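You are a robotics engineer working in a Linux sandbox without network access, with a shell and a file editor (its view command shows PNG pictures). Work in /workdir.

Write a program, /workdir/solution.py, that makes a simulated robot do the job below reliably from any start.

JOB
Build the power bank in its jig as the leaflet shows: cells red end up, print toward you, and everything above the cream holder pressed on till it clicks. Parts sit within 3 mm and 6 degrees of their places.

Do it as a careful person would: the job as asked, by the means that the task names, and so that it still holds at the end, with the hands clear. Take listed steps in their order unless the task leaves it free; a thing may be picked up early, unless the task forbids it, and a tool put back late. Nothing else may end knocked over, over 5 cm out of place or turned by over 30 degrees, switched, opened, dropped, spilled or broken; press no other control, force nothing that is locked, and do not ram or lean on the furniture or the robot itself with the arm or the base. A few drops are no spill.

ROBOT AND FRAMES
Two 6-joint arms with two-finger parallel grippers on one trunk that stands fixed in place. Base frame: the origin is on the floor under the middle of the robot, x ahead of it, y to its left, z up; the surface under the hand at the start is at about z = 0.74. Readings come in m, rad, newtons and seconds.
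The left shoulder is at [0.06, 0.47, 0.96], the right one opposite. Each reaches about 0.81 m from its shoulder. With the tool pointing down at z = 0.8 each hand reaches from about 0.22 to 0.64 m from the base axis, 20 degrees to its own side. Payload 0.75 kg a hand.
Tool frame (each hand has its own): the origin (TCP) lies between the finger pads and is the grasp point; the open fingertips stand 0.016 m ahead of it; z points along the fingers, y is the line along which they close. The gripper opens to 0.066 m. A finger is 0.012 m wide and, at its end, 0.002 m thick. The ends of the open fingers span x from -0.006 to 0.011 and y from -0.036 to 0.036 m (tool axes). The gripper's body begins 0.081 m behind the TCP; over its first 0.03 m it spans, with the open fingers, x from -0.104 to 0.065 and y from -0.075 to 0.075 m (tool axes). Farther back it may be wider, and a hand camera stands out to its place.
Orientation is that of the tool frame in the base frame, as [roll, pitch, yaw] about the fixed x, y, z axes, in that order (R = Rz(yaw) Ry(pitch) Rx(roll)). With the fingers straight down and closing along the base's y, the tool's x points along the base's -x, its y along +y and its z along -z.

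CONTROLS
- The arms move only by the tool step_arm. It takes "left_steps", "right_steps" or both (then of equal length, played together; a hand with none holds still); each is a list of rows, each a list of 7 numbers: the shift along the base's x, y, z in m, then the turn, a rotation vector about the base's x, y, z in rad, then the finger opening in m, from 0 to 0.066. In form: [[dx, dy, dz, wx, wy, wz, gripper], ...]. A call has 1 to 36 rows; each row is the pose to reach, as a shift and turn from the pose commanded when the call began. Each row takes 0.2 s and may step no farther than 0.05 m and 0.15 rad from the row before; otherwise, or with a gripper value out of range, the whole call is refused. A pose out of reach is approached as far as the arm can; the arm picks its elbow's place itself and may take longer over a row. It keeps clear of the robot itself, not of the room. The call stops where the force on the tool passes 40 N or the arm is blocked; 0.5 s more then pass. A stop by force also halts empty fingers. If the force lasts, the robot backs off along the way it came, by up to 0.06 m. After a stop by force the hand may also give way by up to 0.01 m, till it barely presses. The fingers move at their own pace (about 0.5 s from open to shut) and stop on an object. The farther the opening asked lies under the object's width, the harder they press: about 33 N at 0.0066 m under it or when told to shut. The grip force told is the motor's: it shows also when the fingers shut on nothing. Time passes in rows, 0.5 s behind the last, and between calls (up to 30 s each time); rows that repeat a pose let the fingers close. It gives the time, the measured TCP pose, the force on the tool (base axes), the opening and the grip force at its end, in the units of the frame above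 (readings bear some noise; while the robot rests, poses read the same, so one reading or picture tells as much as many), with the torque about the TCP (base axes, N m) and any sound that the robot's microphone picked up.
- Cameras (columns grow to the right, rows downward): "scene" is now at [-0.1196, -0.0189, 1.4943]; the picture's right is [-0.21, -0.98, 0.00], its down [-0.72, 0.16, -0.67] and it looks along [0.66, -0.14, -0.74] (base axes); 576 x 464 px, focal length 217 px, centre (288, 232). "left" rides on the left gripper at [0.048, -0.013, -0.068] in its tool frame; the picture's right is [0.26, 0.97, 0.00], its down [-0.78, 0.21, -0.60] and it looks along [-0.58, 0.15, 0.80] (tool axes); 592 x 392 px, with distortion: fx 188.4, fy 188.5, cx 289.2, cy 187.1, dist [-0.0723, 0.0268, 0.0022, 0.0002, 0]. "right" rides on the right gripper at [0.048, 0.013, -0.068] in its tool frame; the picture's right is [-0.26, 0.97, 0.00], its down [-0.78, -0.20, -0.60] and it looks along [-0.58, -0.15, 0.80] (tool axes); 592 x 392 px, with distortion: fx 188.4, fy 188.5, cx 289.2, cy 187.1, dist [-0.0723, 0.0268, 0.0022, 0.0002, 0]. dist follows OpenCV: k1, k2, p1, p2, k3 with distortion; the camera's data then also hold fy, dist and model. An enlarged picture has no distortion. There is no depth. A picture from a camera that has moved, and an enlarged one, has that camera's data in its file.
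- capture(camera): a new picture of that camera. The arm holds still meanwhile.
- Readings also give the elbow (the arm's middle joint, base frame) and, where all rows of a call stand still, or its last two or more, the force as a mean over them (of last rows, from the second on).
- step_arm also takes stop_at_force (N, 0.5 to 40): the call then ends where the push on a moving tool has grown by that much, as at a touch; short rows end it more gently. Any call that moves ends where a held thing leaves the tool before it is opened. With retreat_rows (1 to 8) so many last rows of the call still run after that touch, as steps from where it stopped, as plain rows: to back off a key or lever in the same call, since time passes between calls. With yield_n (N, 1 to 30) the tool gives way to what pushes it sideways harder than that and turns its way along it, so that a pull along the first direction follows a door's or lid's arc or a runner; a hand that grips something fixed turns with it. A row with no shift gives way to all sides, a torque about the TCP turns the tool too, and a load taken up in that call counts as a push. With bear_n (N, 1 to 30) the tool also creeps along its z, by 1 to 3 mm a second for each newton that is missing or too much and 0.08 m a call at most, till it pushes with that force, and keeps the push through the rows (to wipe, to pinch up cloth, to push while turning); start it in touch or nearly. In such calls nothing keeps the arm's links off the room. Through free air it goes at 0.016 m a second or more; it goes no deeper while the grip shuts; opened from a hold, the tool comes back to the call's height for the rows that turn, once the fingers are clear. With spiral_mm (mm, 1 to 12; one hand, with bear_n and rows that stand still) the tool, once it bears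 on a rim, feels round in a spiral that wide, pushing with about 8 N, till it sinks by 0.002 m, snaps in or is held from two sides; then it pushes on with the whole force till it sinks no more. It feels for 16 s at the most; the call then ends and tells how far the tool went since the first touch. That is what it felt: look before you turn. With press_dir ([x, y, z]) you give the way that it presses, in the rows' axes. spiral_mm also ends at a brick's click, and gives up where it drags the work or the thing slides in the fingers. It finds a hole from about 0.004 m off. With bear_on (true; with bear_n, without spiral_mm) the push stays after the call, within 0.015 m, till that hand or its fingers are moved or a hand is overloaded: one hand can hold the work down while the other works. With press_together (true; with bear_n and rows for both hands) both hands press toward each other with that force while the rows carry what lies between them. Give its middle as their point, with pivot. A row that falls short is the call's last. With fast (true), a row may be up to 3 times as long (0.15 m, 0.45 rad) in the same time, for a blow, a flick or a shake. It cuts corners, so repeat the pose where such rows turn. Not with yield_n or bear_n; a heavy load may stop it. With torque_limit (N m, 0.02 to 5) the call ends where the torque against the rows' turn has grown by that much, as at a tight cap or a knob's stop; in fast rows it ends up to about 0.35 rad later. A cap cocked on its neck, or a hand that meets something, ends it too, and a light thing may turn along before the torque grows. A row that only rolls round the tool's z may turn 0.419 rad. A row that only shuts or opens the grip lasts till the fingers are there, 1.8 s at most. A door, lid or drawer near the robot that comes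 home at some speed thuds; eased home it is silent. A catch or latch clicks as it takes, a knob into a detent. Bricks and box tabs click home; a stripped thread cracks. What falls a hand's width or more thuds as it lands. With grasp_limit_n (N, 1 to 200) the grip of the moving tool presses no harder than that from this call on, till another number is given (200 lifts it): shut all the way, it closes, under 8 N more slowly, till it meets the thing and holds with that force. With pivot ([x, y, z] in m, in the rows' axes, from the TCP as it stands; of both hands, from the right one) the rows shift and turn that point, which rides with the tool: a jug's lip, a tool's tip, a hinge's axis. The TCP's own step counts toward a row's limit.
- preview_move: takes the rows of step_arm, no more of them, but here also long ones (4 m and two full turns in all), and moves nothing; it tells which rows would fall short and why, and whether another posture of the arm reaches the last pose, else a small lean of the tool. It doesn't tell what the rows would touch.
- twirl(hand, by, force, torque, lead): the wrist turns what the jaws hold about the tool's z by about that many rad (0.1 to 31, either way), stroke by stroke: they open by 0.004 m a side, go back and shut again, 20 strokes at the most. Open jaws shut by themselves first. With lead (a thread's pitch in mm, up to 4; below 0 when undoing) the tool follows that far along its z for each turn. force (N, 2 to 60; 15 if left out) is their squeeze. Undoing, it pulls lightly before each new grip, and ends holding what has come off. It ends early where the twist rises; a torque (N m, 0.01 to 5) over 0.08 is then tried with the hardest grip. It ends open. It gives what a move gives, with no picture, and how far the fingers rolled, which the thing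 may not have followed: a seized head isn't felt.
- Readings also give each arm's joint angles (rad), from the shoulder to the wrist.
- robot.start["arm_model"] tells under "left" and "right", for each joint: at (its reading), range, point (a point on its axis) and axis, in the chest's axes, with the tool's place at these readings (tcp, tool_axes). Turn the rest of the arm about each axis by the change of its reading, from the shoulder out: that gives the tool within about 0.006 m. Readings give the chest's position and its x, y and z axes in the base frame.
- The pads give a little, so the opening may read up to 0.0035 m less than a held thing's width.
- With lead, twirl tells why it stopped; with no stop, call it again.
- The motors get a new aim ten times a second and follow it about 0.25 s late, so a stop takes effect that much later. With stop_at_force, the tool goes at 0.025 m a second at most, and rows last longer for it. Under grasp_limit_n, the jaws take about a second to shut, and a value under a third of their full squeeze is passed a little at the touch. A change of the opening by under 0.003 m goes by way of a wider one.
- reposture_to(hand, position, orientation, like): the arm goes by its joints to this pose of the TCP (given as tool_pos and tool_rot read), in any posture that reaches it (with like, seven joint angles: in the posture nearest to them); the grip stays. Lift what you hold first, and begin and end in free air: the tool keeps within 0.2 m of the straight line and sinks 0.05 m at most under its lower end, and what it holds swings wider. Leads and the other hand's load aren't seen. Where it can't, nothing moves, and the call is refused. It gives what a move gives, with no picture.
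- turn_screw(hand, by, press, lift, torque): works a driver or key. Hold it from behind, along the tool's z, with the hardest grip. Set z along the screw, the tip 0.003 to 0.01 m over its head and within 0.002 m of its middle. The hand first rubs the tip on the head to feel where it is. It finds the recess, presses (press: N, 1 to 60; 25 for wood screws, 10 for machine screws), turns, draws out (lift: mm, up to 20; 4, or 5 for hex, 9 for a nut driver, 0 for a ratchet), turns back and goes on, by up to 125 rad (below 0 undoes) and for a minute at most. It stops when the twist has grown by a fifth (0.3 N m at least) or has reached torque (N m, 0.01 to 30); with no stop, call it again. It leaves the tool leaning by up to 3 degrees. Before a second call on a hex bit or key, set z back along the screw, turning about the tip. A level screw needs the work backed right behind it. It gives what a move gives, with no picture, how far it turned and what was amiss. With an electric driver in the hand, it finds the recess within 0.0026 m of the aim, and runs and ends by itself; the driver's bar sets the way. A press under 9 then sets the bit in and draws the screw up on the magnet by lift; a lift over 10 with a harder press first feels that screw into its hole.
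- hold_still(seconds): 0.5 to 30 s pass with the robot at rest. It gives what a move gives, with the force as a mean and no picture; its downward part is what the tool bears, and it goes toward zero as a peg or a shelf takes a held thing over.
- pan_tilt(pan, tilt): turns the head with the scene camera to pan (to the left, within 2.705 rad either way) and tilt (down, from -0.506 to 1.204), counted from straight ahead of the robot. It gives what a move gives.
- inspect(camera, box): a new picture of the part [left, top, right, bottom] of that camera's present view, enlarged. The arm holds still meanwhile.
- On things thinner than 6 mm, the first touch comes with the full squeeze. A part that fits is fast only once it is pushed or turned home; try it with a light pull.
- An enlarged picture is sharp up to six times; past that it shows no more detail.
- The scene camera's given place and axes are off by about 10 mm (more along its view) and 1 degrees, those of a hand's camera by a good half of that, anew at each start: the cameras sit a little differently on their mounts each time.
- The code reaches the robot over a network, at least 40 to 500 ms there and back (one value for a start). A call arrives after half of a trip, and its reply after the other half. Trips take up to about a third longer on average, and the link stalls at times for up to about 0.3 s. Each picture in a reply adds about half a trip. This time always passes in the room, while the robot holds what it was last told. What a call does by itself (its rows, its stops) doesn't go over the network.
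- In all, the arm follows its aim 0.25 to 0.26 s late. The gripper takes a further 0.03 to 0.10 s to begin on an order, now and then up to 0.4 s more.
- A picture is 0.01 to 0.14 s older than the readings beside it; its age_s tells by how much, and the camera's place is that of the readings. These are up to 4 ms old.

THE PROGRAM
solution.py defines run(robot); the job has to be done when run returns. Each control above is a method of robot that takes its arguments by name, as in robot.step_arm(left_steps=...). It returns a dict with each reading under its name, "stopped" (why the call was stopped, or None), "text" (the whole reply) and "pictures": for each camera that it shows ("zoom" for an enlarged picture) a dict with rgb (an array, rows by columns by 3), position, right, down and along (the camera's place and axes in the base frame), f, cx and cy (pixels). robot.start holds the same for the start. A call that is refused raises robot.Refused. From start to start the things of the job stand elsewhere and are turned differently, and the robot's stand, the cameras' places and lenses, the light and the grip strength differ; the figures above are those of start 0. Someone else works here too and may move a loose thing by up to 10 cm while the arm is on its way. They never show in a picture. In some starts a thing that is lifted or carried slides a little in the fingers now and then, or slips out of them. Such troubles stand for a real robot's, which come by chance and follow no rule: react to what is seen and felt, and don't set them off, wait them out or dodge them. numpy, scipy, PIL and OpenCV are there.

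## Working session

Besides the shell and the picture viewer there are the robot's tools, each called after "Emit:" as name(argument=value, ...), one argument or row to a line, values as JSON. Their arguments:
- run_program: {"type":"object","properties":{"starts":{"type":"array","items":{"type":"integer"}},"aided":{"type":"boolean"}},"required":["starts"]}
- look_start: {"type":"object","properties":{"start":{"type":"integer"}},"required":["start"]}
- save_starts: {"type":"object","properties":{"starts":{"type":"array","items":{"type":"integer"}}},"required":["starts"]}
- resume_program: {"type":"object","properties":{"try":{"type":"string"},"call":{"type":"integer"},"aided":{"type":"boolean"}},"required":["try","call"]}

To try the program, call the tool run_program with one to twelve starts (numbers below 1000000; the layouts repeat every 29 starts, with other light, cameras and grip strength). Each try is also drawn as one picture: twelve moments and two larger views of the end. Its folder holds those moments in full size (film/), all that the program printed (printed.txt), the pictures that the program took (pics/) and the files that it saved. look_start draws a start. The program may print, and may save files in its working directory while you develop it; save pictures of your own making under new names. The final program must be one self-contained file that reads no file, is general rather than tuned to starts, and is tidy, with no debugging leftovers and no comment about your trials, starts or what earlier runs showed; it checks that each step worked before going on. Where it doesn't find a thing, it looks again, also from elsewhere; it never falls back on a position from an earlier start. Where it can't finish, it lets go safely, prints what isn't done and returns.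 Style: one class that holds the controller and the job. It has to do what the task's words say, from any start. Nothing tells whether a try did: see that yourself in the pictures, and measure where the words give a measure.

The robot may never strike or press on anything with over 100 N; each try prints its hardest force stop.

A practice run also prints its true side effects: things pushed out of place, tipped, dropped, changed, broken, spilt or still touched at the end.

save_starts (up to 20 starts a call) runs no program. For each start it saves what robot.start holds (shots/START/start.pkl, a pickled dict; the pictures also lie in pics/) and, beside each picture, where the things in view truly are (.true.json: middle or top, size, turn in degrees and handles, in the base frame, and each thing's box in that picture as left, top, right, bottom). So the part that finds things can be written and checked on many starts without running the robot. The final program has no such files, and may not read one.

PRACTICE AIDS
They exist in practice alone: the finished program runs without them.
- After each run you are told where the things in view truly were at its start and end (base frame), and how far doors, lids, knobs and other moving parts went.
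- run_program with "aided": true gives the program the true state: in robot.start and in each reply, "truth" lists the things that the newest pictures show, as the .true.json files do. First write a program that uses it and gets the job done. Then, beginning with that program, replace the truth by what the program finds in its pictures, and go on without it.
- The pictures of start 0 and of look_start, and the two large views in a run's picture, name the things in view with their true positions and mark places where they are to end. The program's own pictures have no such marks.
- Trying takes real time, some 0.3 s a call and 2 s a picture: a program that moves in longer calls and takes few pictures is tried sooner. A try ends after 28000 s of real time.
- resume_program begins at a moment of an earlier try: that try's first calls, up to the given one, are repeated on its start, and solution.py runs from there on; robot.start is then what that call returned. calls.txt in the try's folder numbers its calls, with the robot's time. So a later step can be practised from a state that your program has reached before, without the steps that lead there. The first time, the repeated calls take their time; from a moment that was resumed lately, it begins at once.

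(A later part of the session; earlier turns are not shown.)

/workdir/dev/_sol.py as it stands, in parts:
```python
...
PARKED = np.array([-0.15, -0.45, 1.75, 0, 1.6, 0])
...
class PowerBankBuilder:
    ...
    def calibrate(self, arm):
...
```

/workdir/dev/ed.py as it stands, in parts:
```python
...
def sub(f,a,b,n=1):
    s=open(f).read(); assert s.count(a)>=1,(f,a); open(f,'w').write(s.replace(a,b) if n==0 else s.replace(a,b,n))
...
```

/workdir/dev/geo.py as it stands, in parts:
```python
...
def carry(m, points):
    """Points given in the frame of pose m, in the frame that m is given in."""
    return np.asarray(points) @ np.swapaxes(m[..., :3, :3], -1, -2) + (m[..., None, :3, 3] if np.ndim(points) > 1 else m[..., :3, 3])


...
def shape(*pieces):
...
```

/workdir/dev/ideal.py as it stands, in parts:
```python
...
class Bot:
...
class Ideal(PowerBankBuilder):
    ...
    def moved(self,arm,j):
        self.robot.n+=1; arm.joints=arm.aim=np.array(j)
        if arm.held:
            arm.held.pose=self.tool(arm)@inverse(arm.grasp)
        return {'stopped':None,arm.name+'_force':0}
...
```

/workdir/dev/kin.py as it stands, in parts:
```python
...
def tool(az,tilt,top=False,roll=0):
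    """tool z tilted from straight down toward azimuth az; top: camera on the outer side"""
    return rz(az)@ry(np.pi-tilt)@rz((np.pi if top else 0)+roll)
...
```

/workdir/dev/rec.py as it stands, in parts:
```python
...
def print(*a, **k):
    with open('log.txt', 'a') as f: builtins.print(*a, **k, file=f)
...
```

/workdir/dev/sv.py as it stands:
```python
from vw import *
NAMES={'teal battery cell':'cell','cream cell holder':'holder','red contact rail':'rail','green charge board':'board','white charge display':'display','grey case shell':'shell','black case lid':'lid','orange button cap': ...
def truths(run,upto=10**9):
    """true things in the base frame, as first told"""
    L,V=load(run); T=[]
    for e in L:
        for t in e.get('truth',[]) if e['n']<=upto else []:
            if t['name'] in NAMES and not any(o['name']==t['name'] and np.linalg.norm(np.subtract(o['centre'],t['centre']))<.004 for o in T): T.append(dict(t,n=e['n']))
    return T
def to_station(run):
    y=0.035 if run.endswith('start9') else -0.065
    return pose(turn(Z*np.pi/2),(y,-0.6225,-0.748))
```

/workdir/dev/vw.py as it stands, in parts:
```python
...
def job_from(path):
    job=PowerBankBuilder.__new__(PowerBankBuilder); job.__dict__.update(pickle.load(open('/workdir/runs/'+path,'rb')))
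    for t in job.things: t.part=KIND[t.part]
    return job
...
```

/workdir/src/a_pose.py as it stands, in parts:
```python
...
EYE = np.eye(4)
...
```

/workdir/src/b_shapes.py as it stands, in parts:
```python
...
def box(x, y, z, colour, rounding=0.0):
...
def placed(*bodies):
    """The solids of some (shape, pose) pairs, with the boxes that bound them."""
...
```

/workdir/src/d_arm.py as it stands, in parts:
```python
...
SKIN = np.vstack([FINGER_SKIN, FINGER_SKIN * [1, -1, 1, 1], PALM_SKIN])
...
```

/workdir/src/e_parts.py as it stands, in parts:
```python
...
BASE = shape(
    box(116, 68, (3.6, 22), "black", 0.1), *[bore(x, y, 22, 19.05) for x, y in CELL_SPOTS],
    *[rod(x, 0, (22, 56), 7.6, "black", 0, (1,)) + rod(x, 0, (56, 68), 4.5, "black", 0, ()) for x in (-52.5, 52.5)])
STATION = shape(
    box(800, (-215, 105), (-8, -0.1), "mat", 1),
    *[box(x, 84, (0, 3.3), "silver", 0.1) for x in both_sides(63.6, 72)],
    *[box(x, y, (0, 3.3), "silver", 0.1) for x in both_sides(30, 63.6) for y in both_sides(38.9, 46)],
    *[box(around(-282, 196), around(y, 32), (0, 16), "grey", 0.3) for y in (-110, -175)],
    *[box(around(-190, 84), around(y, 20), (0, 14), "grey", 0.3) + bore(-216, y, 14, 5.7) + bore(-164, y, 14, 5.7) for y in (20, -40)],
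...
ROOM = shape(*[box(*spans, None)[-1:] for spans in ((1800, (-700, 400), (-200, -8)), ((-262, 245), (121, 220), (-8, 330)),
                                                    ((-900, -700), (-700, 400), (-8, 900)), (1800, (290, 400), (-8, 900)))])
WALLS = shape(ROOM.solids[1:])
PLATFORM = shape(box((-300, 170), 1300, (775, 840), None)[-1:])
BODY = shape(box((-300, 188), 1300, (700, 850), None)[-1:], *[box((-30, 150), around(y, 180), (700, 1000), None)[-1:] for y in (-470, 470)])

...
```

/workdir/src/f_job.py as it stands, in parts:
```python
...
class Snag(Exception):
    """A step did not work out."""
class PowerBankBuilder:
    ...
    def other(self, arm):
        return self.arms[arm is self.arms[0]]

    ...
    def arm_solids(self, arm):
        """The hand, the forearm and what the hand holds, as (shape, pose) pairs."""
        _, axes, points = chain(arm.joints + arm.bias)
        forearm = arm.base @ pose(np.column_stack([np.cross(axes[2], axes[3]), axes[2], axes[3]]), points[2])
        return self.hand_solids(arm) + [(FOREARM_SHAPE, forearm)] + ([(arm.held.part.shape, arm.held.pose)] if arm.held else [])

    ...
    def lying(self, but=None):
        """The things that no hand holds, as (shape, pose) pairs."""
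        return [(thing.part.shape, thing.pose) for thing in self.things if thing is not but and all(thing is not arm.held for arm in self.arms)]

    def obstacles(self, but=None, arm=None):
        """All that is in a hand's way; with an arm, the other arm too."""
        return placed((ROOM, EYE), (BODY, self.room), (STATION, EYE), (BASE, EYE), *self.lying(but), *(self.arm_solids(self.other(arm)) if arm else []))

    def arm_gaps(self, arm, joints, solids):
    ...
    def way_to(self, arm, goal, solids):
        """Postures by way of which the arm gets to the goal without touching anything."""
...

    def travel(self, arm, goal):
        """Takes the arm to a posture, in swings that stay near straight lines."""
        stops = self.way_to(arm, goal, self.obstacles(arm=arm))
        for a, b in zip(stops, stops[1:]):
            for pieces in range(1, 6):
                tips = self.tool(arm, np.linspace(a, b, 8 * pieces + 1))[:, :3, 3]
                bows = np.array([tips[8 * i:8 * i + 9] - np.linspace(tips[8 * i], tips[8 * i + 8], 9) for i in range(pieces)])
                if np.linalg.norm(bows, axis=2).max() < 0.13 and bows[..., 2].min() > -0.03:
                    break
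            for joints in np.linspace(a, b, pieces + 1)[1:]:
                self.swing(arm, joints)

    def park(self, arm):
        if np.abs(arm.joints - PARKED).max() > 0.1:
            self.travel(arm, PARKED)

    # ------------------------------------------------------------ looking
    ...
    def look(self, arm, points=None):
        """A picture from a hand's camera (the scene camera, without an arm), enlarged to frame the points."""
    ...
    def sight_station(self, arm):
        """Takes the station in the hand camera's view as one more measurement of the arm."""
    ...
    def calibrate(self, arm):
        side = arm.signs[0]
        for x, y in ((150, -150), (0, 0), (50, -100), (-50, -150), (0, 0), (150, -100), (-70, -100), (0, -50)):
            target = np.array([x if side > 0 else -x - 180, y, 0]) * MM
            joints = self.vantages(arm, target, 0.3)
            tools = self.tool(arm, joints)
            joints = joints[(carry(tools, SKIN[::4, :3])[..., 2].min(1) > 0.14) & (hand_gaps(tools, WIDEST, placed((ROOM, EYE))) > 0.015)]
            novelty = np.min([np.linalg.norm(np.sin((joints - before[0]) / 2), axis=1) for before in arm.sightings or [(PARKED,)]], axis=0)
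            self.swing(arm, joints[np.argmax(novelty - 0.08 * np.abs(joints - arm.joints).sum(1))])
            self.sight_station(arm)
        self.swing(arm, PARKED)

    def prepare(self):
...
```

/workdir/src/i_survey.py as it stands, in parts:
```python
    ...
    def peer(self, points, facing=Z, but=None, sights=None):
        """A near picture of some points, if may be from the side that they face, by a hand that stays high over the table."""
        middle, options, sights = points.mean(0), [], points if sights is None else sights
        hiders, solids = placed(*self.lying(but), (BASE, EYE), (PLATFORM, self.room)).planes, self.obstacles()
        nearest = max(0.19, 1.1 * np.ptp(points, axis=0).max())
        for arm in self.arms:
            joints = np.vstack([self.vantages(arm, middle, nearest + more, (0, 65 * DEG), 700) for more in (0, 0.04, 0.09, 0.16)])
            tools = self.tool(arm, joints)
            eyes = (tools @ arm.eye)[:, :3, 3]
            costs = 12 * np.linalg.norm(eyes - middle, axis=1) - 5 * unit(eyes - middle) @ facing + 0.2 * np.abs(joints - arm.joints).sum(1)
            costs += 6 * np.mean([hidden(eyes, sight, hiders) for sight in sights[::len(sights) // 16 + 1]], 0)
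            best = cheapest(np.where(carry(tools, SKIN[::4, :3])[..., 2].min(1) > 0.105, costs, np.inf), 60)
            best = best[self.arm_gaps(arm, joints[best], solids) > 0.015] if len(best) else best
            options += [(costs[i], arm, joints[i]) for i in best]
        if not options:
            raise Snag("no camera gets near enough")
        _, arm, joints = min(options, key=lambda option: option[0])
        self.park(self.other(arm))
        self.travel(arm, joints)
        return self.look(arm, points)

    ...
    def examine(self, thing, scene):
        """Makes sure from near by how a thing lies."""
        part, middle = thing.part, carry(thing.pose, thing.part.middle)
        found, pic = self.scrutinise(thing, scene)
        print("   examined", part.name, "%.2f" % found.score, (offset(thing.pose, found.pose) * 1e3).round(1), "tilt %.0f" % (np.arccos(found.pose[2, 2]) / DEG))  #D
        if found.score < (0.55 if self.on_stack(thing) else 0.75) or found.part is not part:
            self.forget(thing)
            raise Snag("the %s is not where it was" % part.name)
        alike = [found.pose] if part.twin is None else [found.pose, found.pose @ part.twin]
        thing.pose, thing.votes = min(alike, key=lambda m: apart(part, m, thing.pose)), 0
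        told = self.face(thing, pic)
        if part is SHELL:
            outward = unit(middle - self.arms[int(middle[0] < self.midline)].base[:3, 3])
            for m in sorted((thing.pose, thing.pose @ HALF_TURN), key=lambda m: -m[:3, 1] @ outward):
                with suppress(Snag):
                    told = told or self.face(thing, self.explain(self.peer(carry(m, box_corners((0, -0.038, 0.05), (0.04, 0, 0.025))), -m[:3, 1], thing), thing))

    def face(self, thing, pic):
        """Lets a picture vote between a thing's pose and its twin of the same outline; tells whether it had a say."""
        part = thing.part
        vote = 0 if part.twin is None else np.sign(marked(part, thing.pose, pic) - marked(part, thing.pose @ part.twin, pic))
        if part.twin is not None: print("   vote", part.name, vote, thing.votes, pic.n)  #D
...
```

Emit:
run_program(
  starts=[51,80,109,138,54,83,50,53,57,90],
  aided=true,
)

```text
start 51: the program ran to its end; ended at 208 s after 107 calls; force stops 0; side effects: none; picture: runs/040_start51/film.png
truly, at the start (base frame, m): teal battery cell middle [0.394, 0.349, 0.772], turned -138.0 degrees; teal battery cell middle [0.396, 0.26, 0.772], turned -114.0 degrees; teal battery cell middle [0.356, 0.149, 0.772], turned -70.0 degrees; teal battery cell middle [0.363, -0.042, 0.749], turned -89.0 degrees; teal battery cell middle [0.709, 0.286, 0.78], turned -91.0 degrees; teal battery cell middle [0.513, 0.243, 0.78], turned -70.0 degrees; teal battery cell middle [0.516, 0.096, 0.78], turned 95.0 degrees; teal battery cell middle [0.466, 0.078, 0.78], turned 66.0 degrees; cream cell holder middle [0.608, 0.27, 0.763], turned -90.0 degrees; red contact rail middle [0.577, 0.356, 0.75], turned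 171.0 degrees; red contact rail middle [0.676, 0.128, 0.754], turned -103.0 degrees; green charge board middle [0.526, -0.219, 0.76], turned 139.0 degrees; grey case shell middle [0.628, -0.235, 0.792], turned -90.0 degrees; black case lid middle [0.568, -0.491, 0.757], turned -109.0 degrees; orange button cap middle [0.486, -0.445, 0.755], turned -17.0 degrees; white dust plug middle [0.414, -0.451, 0.758], turned -8.0 degrees
truly, at the end (base frame, m): teal battery cell middle [0.394, 0.349, 0.772], turned -138.0 degrees; teal battery cell middle [0.396, 0.26, 0.772], turned -114.0 degrees; teal battery cell middle [0.356, 0.149, 0.772], turned -70.0 degrees; teal battery cell middle [0.363, -0.042, 0.749], turned -89.0 degrees; teal battery cell middle [0.709, 0.286, 0.78], turned -91.0 degrees; teal battery cell middle [0.513, 0.243, 0.78], turned -70.0 degrees; teal battery cell middle [0.516, 0.096, 0.78], turned 95.0 degrees; teal battery cell middle [0.466, 0.078, 0.78], turned 66.0 degrees; cream cell holder middle [0.608, 0.27, 0.763], turned -90.0 degrees; red contact rail middle [0.577, 0.356, 0.75], turned 171.0 degrees; red contact rail middle [0.294, 0.04, 0.75], turned -61.0 degrees; green charge board middle [0.526, -0.219, 0.76], turned 139.0 degrees; white charge display middle [0.534, 0.054, 0.756], turned -7.0 degrees; grey case shell middle [0.628, -0.235, 0.792], turned -90.0 degrees; black case lid middle [0.568, -0.491, 0.757], turned -109.0 degrees; white dust plug middle [0.414, -0.451, 0.758], turned -8.0 degrees
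rail at [-193.   53.    6.] yaw -13 tilt 92 70
fetched 99
rested [-104. -329.    2.] yaw 30 tilt 0
calls 107 pics 45 real 778 s cpu 164

start 80: the program ran to its end; ended at 276 s after 133 calls; force stops 0; side effects: none; picture: runs/040_start80/film.png
truly, at the start (base frame, m): teal battery cell middle [0.394, 0.349, 0.772], turned -138.0 degrees; teal battery cell middle [0.396, 0.26, 0.772], turned -114.0 degrees; teal battery cell middle [0.356, 0.15, 0.772], turned -70.0 degrees; teal battery cell middle [0.363, -0.042, 0.749], turned -88.0 degrees; teal battery cell middle [0.709, 0.286, 0.78], turned -91.0 degrees; teal battery cell middle [0.513, 0.243, 0.78], turned -70.0 degrees; teal battery cell middle [0.516, 0.096, 0.78], turned 95.0 degrees; teal battery cell middle [0.466, 0.078, 0.78], turned 66.0 degrees; cream cell holder middle [0.608, 0.27, 0.763], turned -90.0 degrees; red contact rail middle [0.577, 0.356, 0.75], turned 171.0 degrees; red contact rail middle [0.676, 0.128, 0.754], turned -103.0 degrees; green charge board middle [0.526, -0.219, 0.76], turned 139.0 degrees; white charge display middle [0.534, 0.054, 0.756], turned -7.0 degrees; grey case shell middle [0.628, -0.235, 0.792], turned -90.0 degrees; black case lid middle [0.568, -0.491, 0.757], turned -109.0 degrees; white dust plug middle [0.414, -0.451, 0.758], turned -8.0 degrees
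truly, at the end (base frame, m): teal battery cell middle [0.394, 0.349, 0.772], turned -138.0 degrees; teal battery cell middle [0.396, 0.26, 0.772], turned -114.0 degrees; teal battery cell middle [0.356, 0.15, 0.772], turned -70.0 degrees; teal battery cell middle [0.363, -0.042, 0.749], turned -88.0 degrees; teal battery cell middle [0.709, 0.286, 0.78], turned -91.0 degrees; teal battery cell middle [0.513, 0.243, 0.78], turned -70.0 degrees; teal battery cell middle [0.516, 0.096, 0.78], turned 95.0 degrees; teal battery cell middle [0.466, 0.078, 0.78], turned 66.0 degrees; cream cell holder middle [0.608, 0.27, 0.763], turned -90.0 degrees; red contact rail middle [0.577, 0.356, 0.75], turned 171.0 degrees; red contact rail middle [0.281, 0.03, 0.75], turned -43.0 degrees; green charge board middle [0.524, -0.22, 0.76], turned 125.0 degrees; white charge display middle [0.534, 0.054, 0.756], turned -7.0 degrees; grey case shell middle [0.612, -0.254, 0.792], turned -73.0 degrees; black case lid middle [0.568, -0.491, 0.757], turned -109.0 degrees; white dust plug middle [0.414, -0.451, 0.758], turned -8.0 degrees
rail at [-193.   52.    6.] yaw -14 tilt 92 75
the rail slipped out of the fingers [-190.   59.   41.] yaw -5 tilt 113
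rail at [-202.   72.    6.] yaw -4 tilt 92 99
fetched 125
rested [-103. -329.    2.] yaw 30 tilt 0
calls 133 pics 59 real 875 s cpu 226

start 109: the program ran to its end; ended at 228 s after 120 calls; force stops 0; side effects: none; picture: runs/040_start109/film.png
truly, at the start (base frame, m): teal battery cell middle [0.394, 0.349, 0.772], turned -138.0 degrees; teal battery cell middle [0.396, 0.26, 0.772], turned -114.0 degrees; teal battery cell middle [0.356, 0.15, 0.772], turned -70.0 degrees; teal battery cell middle [0.363, -0.042, 0.749], turned -88.0 degrees; teal battery cell middle [0.709, 0.286, 0.78], turned -91.0 degrees; teal battery cell middle [0.513, 0.243, 0.78], turned -70.0 degrees; teal battery cell middle [0.516, 0.096, 0.78], turned 95.0 degrees; teal battery cell middle [0.466, 0.078, 0.78], turned 66.0 degrees; cream cell holder middle [0.608, 0.27, 0.763], turned -90.0 degrees; red contact rail middle [0.577, 0.356, 0.75], turned 171.0 degrees; red contact rail middle [0.676, 0.128, 0.754], turned -103.0 degrees; green charge board middle [0.526, -0.219, 0.76], turned 139.0 degrees; grey case shell middle [0.628, -0.235, 0.792], turned -90.0 degrees; black case lid middle [0.568, -0.491, 0.757], turned -109.0 degrees; orange button cap middle [0.486, -0.445, 0.755], turned -17.0 degrees; white dust plug middle [0.414, -0.451, 0.758], turned -8.0 degrees
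truly, at the end (base frame, m): teal battery cell middle [0.394, 0.349, 0.772], turned -138.0 degrees; teal battery cell middle [0.396, 0.26, 0.772], turned -114.0 degrees; teal battery cell middle [0.356, 0.15, 0.772], turned -70.0 degrees; teal battery cell middle [0.363, -0.042, 0.749], turned -88.0 degrees; teal battery cell middle [0.709, 0.286, 0.78], turned -91.0 degrees; teal battery cell middle [0.513, 0.243, 0.78], turned -70.0 degrees; teal battery cell middle [0.516, 0.096, 0.78], turned 95.0 degrees; teal battery cell middle [0.466, 0.078, 0.78], turned 66.0 degrees; cream cell holder middle [0.608, 0.27, 0.763], turned -90.0 degrees; red contact rail middle [0.577, 0.356, 0.75], turned 171.0 degrees; red contact rail middle [0.292, 0.04, 0.75], turned -61.0 degrees; green charge board middle [0.526, -0.219, 0.76], turned 139.0 degrees; white charge display middle [0.534, 0.054, 0.756], turned -7.0 degrees; grey case shell middle [0.628, -0.235, 0.792], turned -90.0 degrees; black case lid middle [0.568, -0.491, 0.757], turned -109.0 degrees; white dust plug middle [0.414, -0.451, 0.758], turned -8.0 degrees
rail at [-194.   53.    6.] yaw -13 tilt 92 72
fetched 107
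rested [-103. -331.    2.] yaw 30 tilt 0
calls 116 pics 46 real 715 s cpu 132

start 138: the program ran to its end; ended at 200 s after 105 calls; force stops 0; side effects: none; picture: runs/040_start138/film.png
truly, at the start (base frame, m): teal battery cell middle [0.394, 0.349, 0.772], turned -138.0 degrees; teal battery cell middle [0.396, 0.26, 0.772], turned -114.0 degrees; teal battery cell middle [0.356, 0.149, 0.772], turned -70.0 degrees; teal battery cell middle [0.363, -0.042, 0.749], turned -89.0 degrees; teal battery cell middle [0.709, 0.286, 0.78], turned -91.0 degrees; teal battery cell middle [0.513, 0.243, 0.78], turned -70.0 degrees; teal battery cell middle [0.516, 0.096, 0.78], turned 95.0 degrees; teal battery cell middle [0.466, 0.078, 0.78], turned 66.0 degrees; cream cell holder middle [0.608, 0.27, 0.763], turned -90.0 degrees; red contact rail middle [0.577, 0.356, 0.75], turned 171.0 degrees; red contact rail middle [0.676, 0.128, 0.754], turned -103.0 degrees; green charge board middle [0.526, -0.219, 0.76], turned 139.0 degrees; white charge display middle [0.534, 0.054, 0.756], turned -7.0 degrees; grey case shell middle [0.628, -0.235, 0.792], turned -90.0 degrees; black case lid middle [0.568, -0.491, 0.757], turned -109.0 degrees; orange button cap middle [0.486, -0.445, 0.755], turned -17.0 degrees
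truly, at the end (base frame, m): teal battery cell middle [0.394, 0.349, 0.772], turned -138.0 degrees; teal battery cell middle [0.396, 0.26, 0.772], turned -114.0 degrees; teal battery cell middle [0.356, 0.149, 0.772], turned -70.0 degrees; teal battery cell middle [0.363, -0.042, 0.749], turned -89.0 degrees; teal battery cell middle [0.709, 0.286, 0.78], turned -91.0 degrees; teal battery cell middle [0.513, 0.243, 0.78], turned -70.0 degrees; teal battery cell middle [0.516, 0.096, 0.78], turned 95.0 degrees; teal battery cell middle [0.466, 0.078, 0.78], turned 66.0 degrees; cream cell holder middle [0.608, 0.27, 0.763], turned -90.0 degrees; red contact rail middle [0.577, 0.356, 0.75], turned 171.0 degrees; red contact rail middle [0.293, 0.041, 0.75], turned -60.0 degrees; green charge board middle [0.526, -0.219, 0.76], turned 139.0 degrees; white charge display middle [0.534, 0.054, 0.756], turned -7.0 degrees; grey case shell middle [0.615, -0.256, 0.792], turned -75.0 degrees; black case lid middle [0.568, -0.491, 0.757], turned -109.0 degrees; white dust plug middle [0.414, -0.451, 0.758], turned -8.0 degrees
rail at [-193.   52.    6.] yaw -14 tilt 92 69
fetched 97
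rested [-104. -330.    2.] yaw 30 tilt 0
calls 105 pics 45 real 752 s cpu 158

start 54: the program ran to its end; ended at 207 s after 114 calls; force stops 0; side effects: none; picture: runs/040_start54/film.png
truly, at the start (base frame, m): teal battery cell middle [0.488, 0.35, 0.772], turned 9.0 degrees; teal battery cell middle [0.448, 0.243, 0.78], turned 130.0 degrees; teal battery cell middle [0.448, 0.191, 0.78], turned 170.0 degrees; teal battery cell middle [0.319, 0.082, 0.772], turned -43.0 degrees; teal battery cell middle [0.68, 0.333, 0.78], turned -8.0 degrees; teal battery cell middle [0.513, 0.243, 0.78], turned -70.0 degrees; teal battery cell middle [0.513, 0.191, 0.78], turned -30.0 degrees; teal battery cell middle [0.513, 0.139, 0.78], turned 10.0 degrees; cream cell holder middle [0.608, 0.27, 0.763], turned -90.0 degrees; red contact rail middle [0.406, 0.195, 0.754], turned -92.0 degrees; red contact rail middle [0.656, 0.083, 0.754], turned 70.0 degrees; green charge board middle [0.492, -0.049, 0.759], turned -90.0 degrees; white charge display middle [0.369, 0.042, 0.748], turned 51.0 degrees; grey case shell middle [0.427, -0.308, 0.792], turned -147.0 degrees; black case lid middle [0.607, -0.266, 0.759], turned -68.0 degrees; orange button cap middle [0.417, -0.133, 0.755], turned -32.0 degrees
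truly, at the end (base frame, m): teal battery cell middle [0.488, 0.35, 0.772], turned 9.0 degrees; teal battery cell middle [0.448, 0.243, 0.78], turned 130.0 degrees; teal battery cell middle [0.448, 0.191, 0.78], turned 170.0 degrees; teal battery cell middle [0.319, 0.082, 0.772], turned -43.0 degrees; teal battery cell middle [0.68, 0.333, 0.78], turned -8.0 degrees; teal battery cell middle [0.513, 0.243, 0.78], turned -70.0 degrees; teal battery cell middle [0.513, 0.191, 0.78], turned -30.0 degrees; teal battery cell middle [0.513, 0.139, 0.78], turned 10.0 degrees; cream cell holder middle [0.608, 0.27, 0.763], turned -90.0 degrees; red contact rail middle [0.406, 0.195, 0.754], turned -92.0 degrees; red contact rail middle [0.292, -0.037, 0.75], turned -68.0 degrees; green charge board middle [0.492, -0.049, 0.759], turned -90.0 degrees; white charge display middle [0.369, 0.042, 0.748], turned 51.0 degrees; grey case shell middle [0.427, -0.308, 0.792], turned -147.0 degrees; black case lid middle [0.607, -0.266, 0.759], turned -68.0 degrees; orange button cap middle [0.417, -0.133, 0.755], turned -32.0 degrees
rail at [-147.   35.    6.] yaw 160 tilt 97 73
fetched 102
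rested [ -27. -332.    2.] yaw 22 tilt 0
calls 112 pics 46 real 507 s cpu 80

start 83: the program ran to its end; ended at 237 s after 112 calls; force stops 0; side effects: none; picture: runs/040_start83/film.png
truly, at the start (base frame, m): teal battery cell middle [0.488, 0.35, 0.772], turned 10.0 degrees; teal battery cell middle [0.448, 0.243, 0.78], turned 130.0 degrees; teal battery cell middle [0.448, 0.191, 0.78], turned 170.0 degrees; teal battery cell middle [0.319, 0.082, 0.772], turned -43.0 degrees; teal battery cell middle [0.68, 0.333, 0.78], turned -8.0 degrees; teal battery cell middle [0.513, 0.243, 0.78], turned -70.0 degrees; teal battery cell middle [0.513, 0.191, 0.78], turned -30.0 degrees; teal battery cell middle [0.513, 0.139, 0.78], turned 10.0 degrees; cream cell holder middle [0.608, 0.27, 0.763], turned -90.0 degrees; red contact rail middle [0.406, 0.195, 0.754], turned -92.0 degrees; red contact rail middle [0.656, 0.083, 0.754], turned 70.0 degrees; green charge board middle [0.492, -0.049, 0.759], turned -90.0 degrees; white charge display middle [0.369, 0.042, 0.748], turned 51.0 degrees; grey case shell middle [0.427, -0.308, 0.792], turned -147.0 degrees; black case lid middle [0.607, -0.266, 0.759], turned -68.0 degrees; orange button cap middle [0.417, -0.133, 0.755], turned -32.0 degrees
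truly, at the end (base frame, m): teal battery cell middle [0.488, 0.35, 0.772], turned 10.0 degrees; teal battery cell middle [0.448, 0.243, 0.78], turned 130.0 degrees; teal battery cell middle [0.448, 0.191, 0.78], turned 170.0 degrees; teal battery cell middle [0.319, 0.082, 0.772], turned -43.0 degrees; teal battery cell middle [0.68, 0.333, 0.78], turned -8.0 degrees; teal battery cell middle [0.513, 0.243, 0.78], turned -70.0 degrees; teal battery cell middle [0.513, 0.191, 0.78], turned -30.0 degrees; teal battery cell middle [0.513, 0.139, 0.78], turned 10.0 degrees; cream cell holder middle [0.608, 0.27, 0.763], turned -90.0 degrees; red contact rail middle [0.406, 0.195, 0.754], turned -92.0 degrees; red contact rail middle [0.294, -0.037, 0.75], turned -68.0 degrees; green charge board middle [0.492, -0.049, 0.759], turned -90.0 degrees; white charge display middle [0.369, 0.042, 0.748], turned 51.0 degrees; grey case shell middle [0.427, -0.308, 0.792], turned -147.0 degrees; black case lid middle [0.607, -0.266, 0.759], turned -68.0 degrees; orange button cap middle [0.417, -0.133, 0.755], turned -32.0 degrees
rail at [-148.   33.    6.] yaw 160 tilt 97 71
fetched 101
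rested [ -27. -328.    2.] yaw 22 tilt 0
calls 111 pics 45 real 503 s cpu 76

start 50: the program ran to its end; ended at 212 s after 112 calls; force stops 0; side effects: none; picture: runs/040_start50/film.png
truly, at the start (base frame, m): teal battery cell middle [0.448, 0.295, 0.78], turned 90.0 degrees; teal battery cell middle [0.448, 0.243, 0.78], turned 130.0 degrees; teal battery cell middle [0.448, 0.191, 0.78], turned 170.0 degrees; teal battery cell middle [0.357, 0.169, 0.772], turned -110.0 degrees; teal battery cell middle [0.67, 0.368, 0.749], turned 174.0 degrees; teal battery cell middle [0.513, 0.243, 0.78], turned -70.0 degrees; teal battery cell middle [0.513, 0.191, 0.78], turned -30.0 degrees; teal battery cell middle [0.541, 0.128, 0.78], turned -50.0 degrees; cream cell holder middle [0.608, 0.27, 0.763], turned -90.0 degrees; red contact rail middle [0.692, 0.197, 0.754], turned 57.0 degrees; red contact rail middle [0.384, -0.018, 0.75], turned 75.0 degrees; green charge board middle [0.535, -0.05, 0.76], turned 58.0 degrees; white charge display middle [0.528, -0.188, 0.756], turned 10.0 degrees; grey case shell middle [0.609, -0.297, 0.792], turned -33.0 degrees; black case lid middle [0.362, -0.342, 0.755], turned 3.0 degrees; white dust plug middle [0.324, -0.079, 0.75], turned -40.0 degrees
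truly, at the end (base frame, m): teal battery cell middle [0.448, 0.295, 0.78], turned 90.0 degrees; teal battery cell middle [0.448, 0.243, 0.78], turned 130.0 degrees; teal battery cell middle [0.448, 0.191, 0.78], turned 170.0 degrees; teal battery cell middle [0.357, 0.169, 0.772], turned -110.0 degrees; teal battery cell middle [0.67, 0.368, 0.749], turned 174.0 degrees; teal battery cell middle [0.513, 0.243, 0.78], turned -70.0 degrees; teal battery cell middle [0.513, 0.191, 0.78], turned -30.0 degrees; teal battery cell middle [0.541, 0.128, 0.78], turned -50.0 degrees; cream cell holder middle [0.608, 0.27, 0.763], turned -90.0 degrees; red contact rail middle [0.294, 0.064, 0.75], turned -83.0 degrees; red contact rail middle [0.384, -0.018, 0.75], turned 75.0 degrees; green charge board middle [0.535, -0.05, 0.76], turned 58.0 degrees; white charge display middle [0.528, -0.188, 0.756], turned 10.0 degrees; grey case shell middle [0.609, -0.297, 0.792], turned -33.0 degrees; black case lid middle [0.362, -0.342, 0.755], turned 3.0 degrees; white dust plug middle [0.324, -0.079, 0.75], turned -40.0 degrees
rail at [-261.   70.    6.] yaw 147 tilt 96 76
fetched 103
rested [-129. -330.    2.] yaw 7 tilt 0
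calls 112 pics 49 real 520 s cpu 84

start 53: the program ran to its end; ended at 375 s after 168 calls; force stops 1, the hardest at 40 N; side effects: none; picture: runs/040_start53/film.png
truly, at the start (base frame, m): teal battery cell middle [0.463, 0.348, 0.772], turned -41.0 degrees; teal battery cell middle [0.448, 0.243, 0.78], turned 130.0 degrees; teal battery cell middle [0.448, 0.191, 0.78], turned 170.0 degrees; teal battery cell middle [0.375, -0.025, 0.749], turned 92.0 degrees; teal battery cell middle [0.626, 0.388, 0.772], turned -112.0 degrees; teal battery cell middle [0.541, 0.252, 0.78], turned 175.0 degrees; teal battery cell middle [0.513, 0.191, 0.78], turned -30.0 degrees; teal battery cell middle [0.513, 0.139, 0.78], turned 10.0 degrees; cream cell holder middle [0.643, 0.29, 0.763], turned -163.0 degrees; red contact rail middle [0.613, 0.09, 0.754], turned 89.0 degrees; red contact rail middle [0.351, 0.273, 0.75], turned 55.0 degrees; green charge board middle [0.383, -0.256, 0.753], turned 3.0 degrees; white charge display middle [0.427, -0.216, 0.757], turned -42.0 degrees; grey case shell middle [0.608, -0.247, 0.792], turned 167.0 degrees; black case lid middle [0.66, -0.444, 0.759], turned -139.0 degrees; white dust plug middle [0.533, -0.14, 0.758], turned 31.0 degrees
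truly, at the end (base frame, m): teal battery cell middle [0.463, 0.348, 0.772], turned -41.0 degrees; teal battery cell middle [0.448, 0.243, 0.78], turned 130.0 degrees; teal battery cell middle [0.448, 0.191, 0.78], turned 170.0 degrees; teal battery cell middle [0.375, -0.025, 0.749], turned 92.0 degrees; teal battery cell middle [0.626, 0.388, 0.772], turned -112.0 degrees; teal battery cell middle [0.541, 0.252, 0.78], turned 175.0 degrees; teal battery cell middle [0.513, 0.191, 0.78], turned -30.0 degrees; teal battery cell middle [0.373, 0.448, 0.772], turned -132.0 degrees; cream cell holder middle [0.643, 0.289, 0.763], turned -163.0 degrees; red contact rail middle [0.292, 0.083, 0.75], turned -68.0 degrees; red contact rail middle [0.351, 0.273, 0.75], turned 55.0 degrees; green charge board middle [0.383, -0.256, 0.753], turned 3.0 degrees; white charge display middle [0.427, -0.216, 0.757], turned -42.0 degrees; grey case shell middle [0.608, -0.247, 0.792], turned 167.0 degrees; black case lid middle [0.66, -0.444, 0.759], turned -139.0 degrees; orange button cap middle [0.485, -0.328, 0.755], turned -82.0 degrees
rail at [-155.   -9.    5.] yaw 179 tilt 78 75
the way leads out of reach [-155.   -9.    7.] yaw 179 tilt 84
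rail at [-155.   -9.    6.] yaw 178 tilt 90 86
the left arm was stopped [-130.   -9.    6.] yaw 178 tilt 90
rail at [-146.   -0.    6.] yaw 180 tilt 93 105
fetched 157
rested [-146. -331.    2.] yaw 22 tilt 0
calls 166 pics 62 real 930 s cpu 202

start 57: the program ran to its end; ended at 424 s after 195 calls; force stops 1, the hardest at 40 N; side effects: none; picture: runs/040_start57/film.png
truly, at the start (base frame, m): teal battery cell middle [0.474, 0.334, 0.78], turned 32.0 degrees; teal battery cell middle [0.448, 0.243, 0.78], turned 130.0 degrees; teal battery cell middle [0.298, 0.162, 0.772], turned 0.0 degrees; teal battery cell middle [0.344, -0.151, 0.772], turned 100.0 degrees; teal battery cell middle [0.531, 0.325, 0.78], turned 68.0 degrees; teal battery cell middle [0.513, 0.243, 0.78], turned -70.0 degrees; teal battery cell middle [0.513, 0.191, 0.78], turned -30.0 degrees; teal battery cell middle [0.619, 0.04, 0.78], turned -76.0 degrees; cream cell holder middle [0.608, 0.27, 0.763], turned -90.0 degrees; red contact rail middle [0.699, 0.2, 0.754], turned -107.0 degrees; red contact rail middle [0.615, 0.124, 0.754], turned -81.0 degrees; green charge board middle [0.5, -0.073, 0.759], turned -99.0 degrees; white charge display middle [0.519, -0.359, 0.756], turned 165.0 degrees; grey case shell middle [0.628, -0.235, 0.792], turned -90.0 degrees; black case lid middle [0.467, -0.487, 0.757], turned 146.0 degrees; orange button cap middle [0.41, -0.096, 0.755], turned -59.0 degrees
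truly, at the end (base frame, m): teal battery cell middle [0.474, 0.334, 0.78], turned 32.0 degrees; teal battery cell middle [0.448, 0.243, 0.78], turned 130.0 degrees; teal battery cell middle [0.298, 0.162, 0.772], turned 0.0 degrees; teal battery cell middle [0.344, -0.151, 0.772], turned 100.0 degrees; teal battery cell middle [0.531, 0.325, 0.78], turned 68.0 degrees; teal battery cell middle [0.513, 0.243, 0.78], turned -70.0 degrees; teal battery cell middle [0.513, 0.191, 0.78], turned -30.0 degrees; teal battery cell middle [0.619, 0.04, 0.78], turned -76.0 degrees; cream cell holder middle [0.372, 0.446, 0.748], turned -150.0 degrees; red contact rail middle [0.293, 0.001, 0.75], turned -45.0 degrees; red contact rail middle [0.615, 0.124, 0.754], turned -81.0 degrees; green charge board middle [0.5, -0.073, 0.759], turned -99.0 degrees; white charge display middle [0.519, -0.359, 0.756], turned 165.0 degrees; grey case shell middle [0.628, -0.235, 0.792], turned -90.0 degrees; black case lid middle [0.467, -0.487, 0.757], turned 146.0 degrees; orange button cap middle [0.41, -0.096, 0.755], turned -59.0 degrees
rail at [-266.   76.    6.] yaw -18 tilt 92 71
the rail was hard to take and has been shoved aside [-277.   68.    6.] yaw -88 tilt 92
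rail at [-252.   96.    5.] yaw -41 tilt 91 113
the rail was hard to take and has been shoved aside [-272.   88.    5.] yaw -96 tilt 91
rail at [-266.   67.   10.] yaw 140 tilt 3 136
the left arm was stopped [-266.   77.   -2.] yaw 139 tilt 1
rail at [-265.   77.   11.] yaw 141 tilt 174 157
fetched 186
rested [ -66. -330.    2.] yaw -135 tilt 0
calls 195 pics 71 real 993 s cpu 237

start 90: the program ran to its end; ended at 362 s after 197 calls; force stops 0; side effects: none; picture: runs/040_start90/film.png
truly, at the start (base frame, m): teal battery cell middle [0.491, 0.349, 0.772], turned 113.0 degrees; teal battery cell middle [0.448, 0.243, 0.78], turned 130.0 degrees; teal battery cell middle [0.385, 0.272, 0.772], turned 67.0 degrees; teal battery cell middle [0.362, 0.106, 0.772], turned -93.0 degrees; teal battery cell middle [0.549, 0.263, 0.78], turned 97.0 degrees; teal battery cell middle [0.513, 0.243, 0.78], turned -70.0 degrees; teal battery cell middle [0.513, 0.191, 0.78], turned -30.0 degrees; teal battery cell middle [0.534, 0.093, 0.78], turned -49.0 degrees; cream cell holder middle [0.608, 0.27, 0.763], turned -90.0 degrees; red contact rail middle [0.706, -0.143, 0.754], turned -73.0 degrees; red contact rail middle [0.513, -0.003, 0.754], turned 99.0 degrees; green charge board middle [0.384, -0.081, 0.753], turned -179.0 degrees; white charge display middle [0.535, -0.376, 0.756], turned 94.0 degrees; grey case shell middle [0.546, -0.214, 0.792], turned 28.0 degrees; black case lid middle [0.533, -0.494, 0.756], turned -89.0 degrees; orange button cap middle [0.377, -0.17, 0.747], turned -121.0 degrees
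truly, at the end (base frame, m): teal battery cell middle [0.491, 0.349, 0.772], turned 113.0 degrees; teal battery cell middle [0.448, 0.243, 0.78], turned 130.0 degrees; teal battery cell middle [0.385, 0.272, 0.772], turned 67.0 degrees; teal battery cell middle [0.362, 0.106, 0.772], turned -93.0 degrees; teal battery cell middle [0.549, 0.263, 0.78], turned 97.0 degrees; teal battery cell middle [0.513, 0.243, 0.78], turned -70.0 degrees; teal battery cell middle [0.513, 0.191, 0.78], turned -30.0 degrees; teal battery cell middle [0.534, 0.093, 0.78], turned -50.0 degrees; cream cell holder middle [0.608, 0.27, 0.763], turned -90.0 degrees; red contact rail middle [0.294, 0.004, 0.75], turned -84.0 degrees; red contact rail middle [0.513, -0.003, 0.754], turned 99.0 degrees; green charge board middle [0.384, -0.081, 0.753], turned -179.0 degrees; white charge display middle [0.535, -0.376, 0.756], turned 94.0 degrees; grey case shell middle [0.352, -0.344, 0.788], turned 59.0 degrees; black case lid middle [0.533, -0.494, 0.756], turned -89.0 degrees; orange button cap middle [0.377, -0.17, 0.747], turned -121.0 degrees
rail at [79. 83.  7.] yaw 17 tilt 102 82
the rail was hard to take and has been shoved aside [78. 68.  7.] yaw -23 tilt 102
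rail at [87. 57.  6.] yaw -0 tilt 93 116
the rail was hard to take and has been shoved aside [95. 68.  6.] yaw -70 tilt 93
rail at [83. 45. 12.] yaw 174 tilt 176 140
fetched 186
rested [ -68. -330.    2.] yaw -172 tilt 0
calls 195 pics 73 real 799 s cpu 151
```

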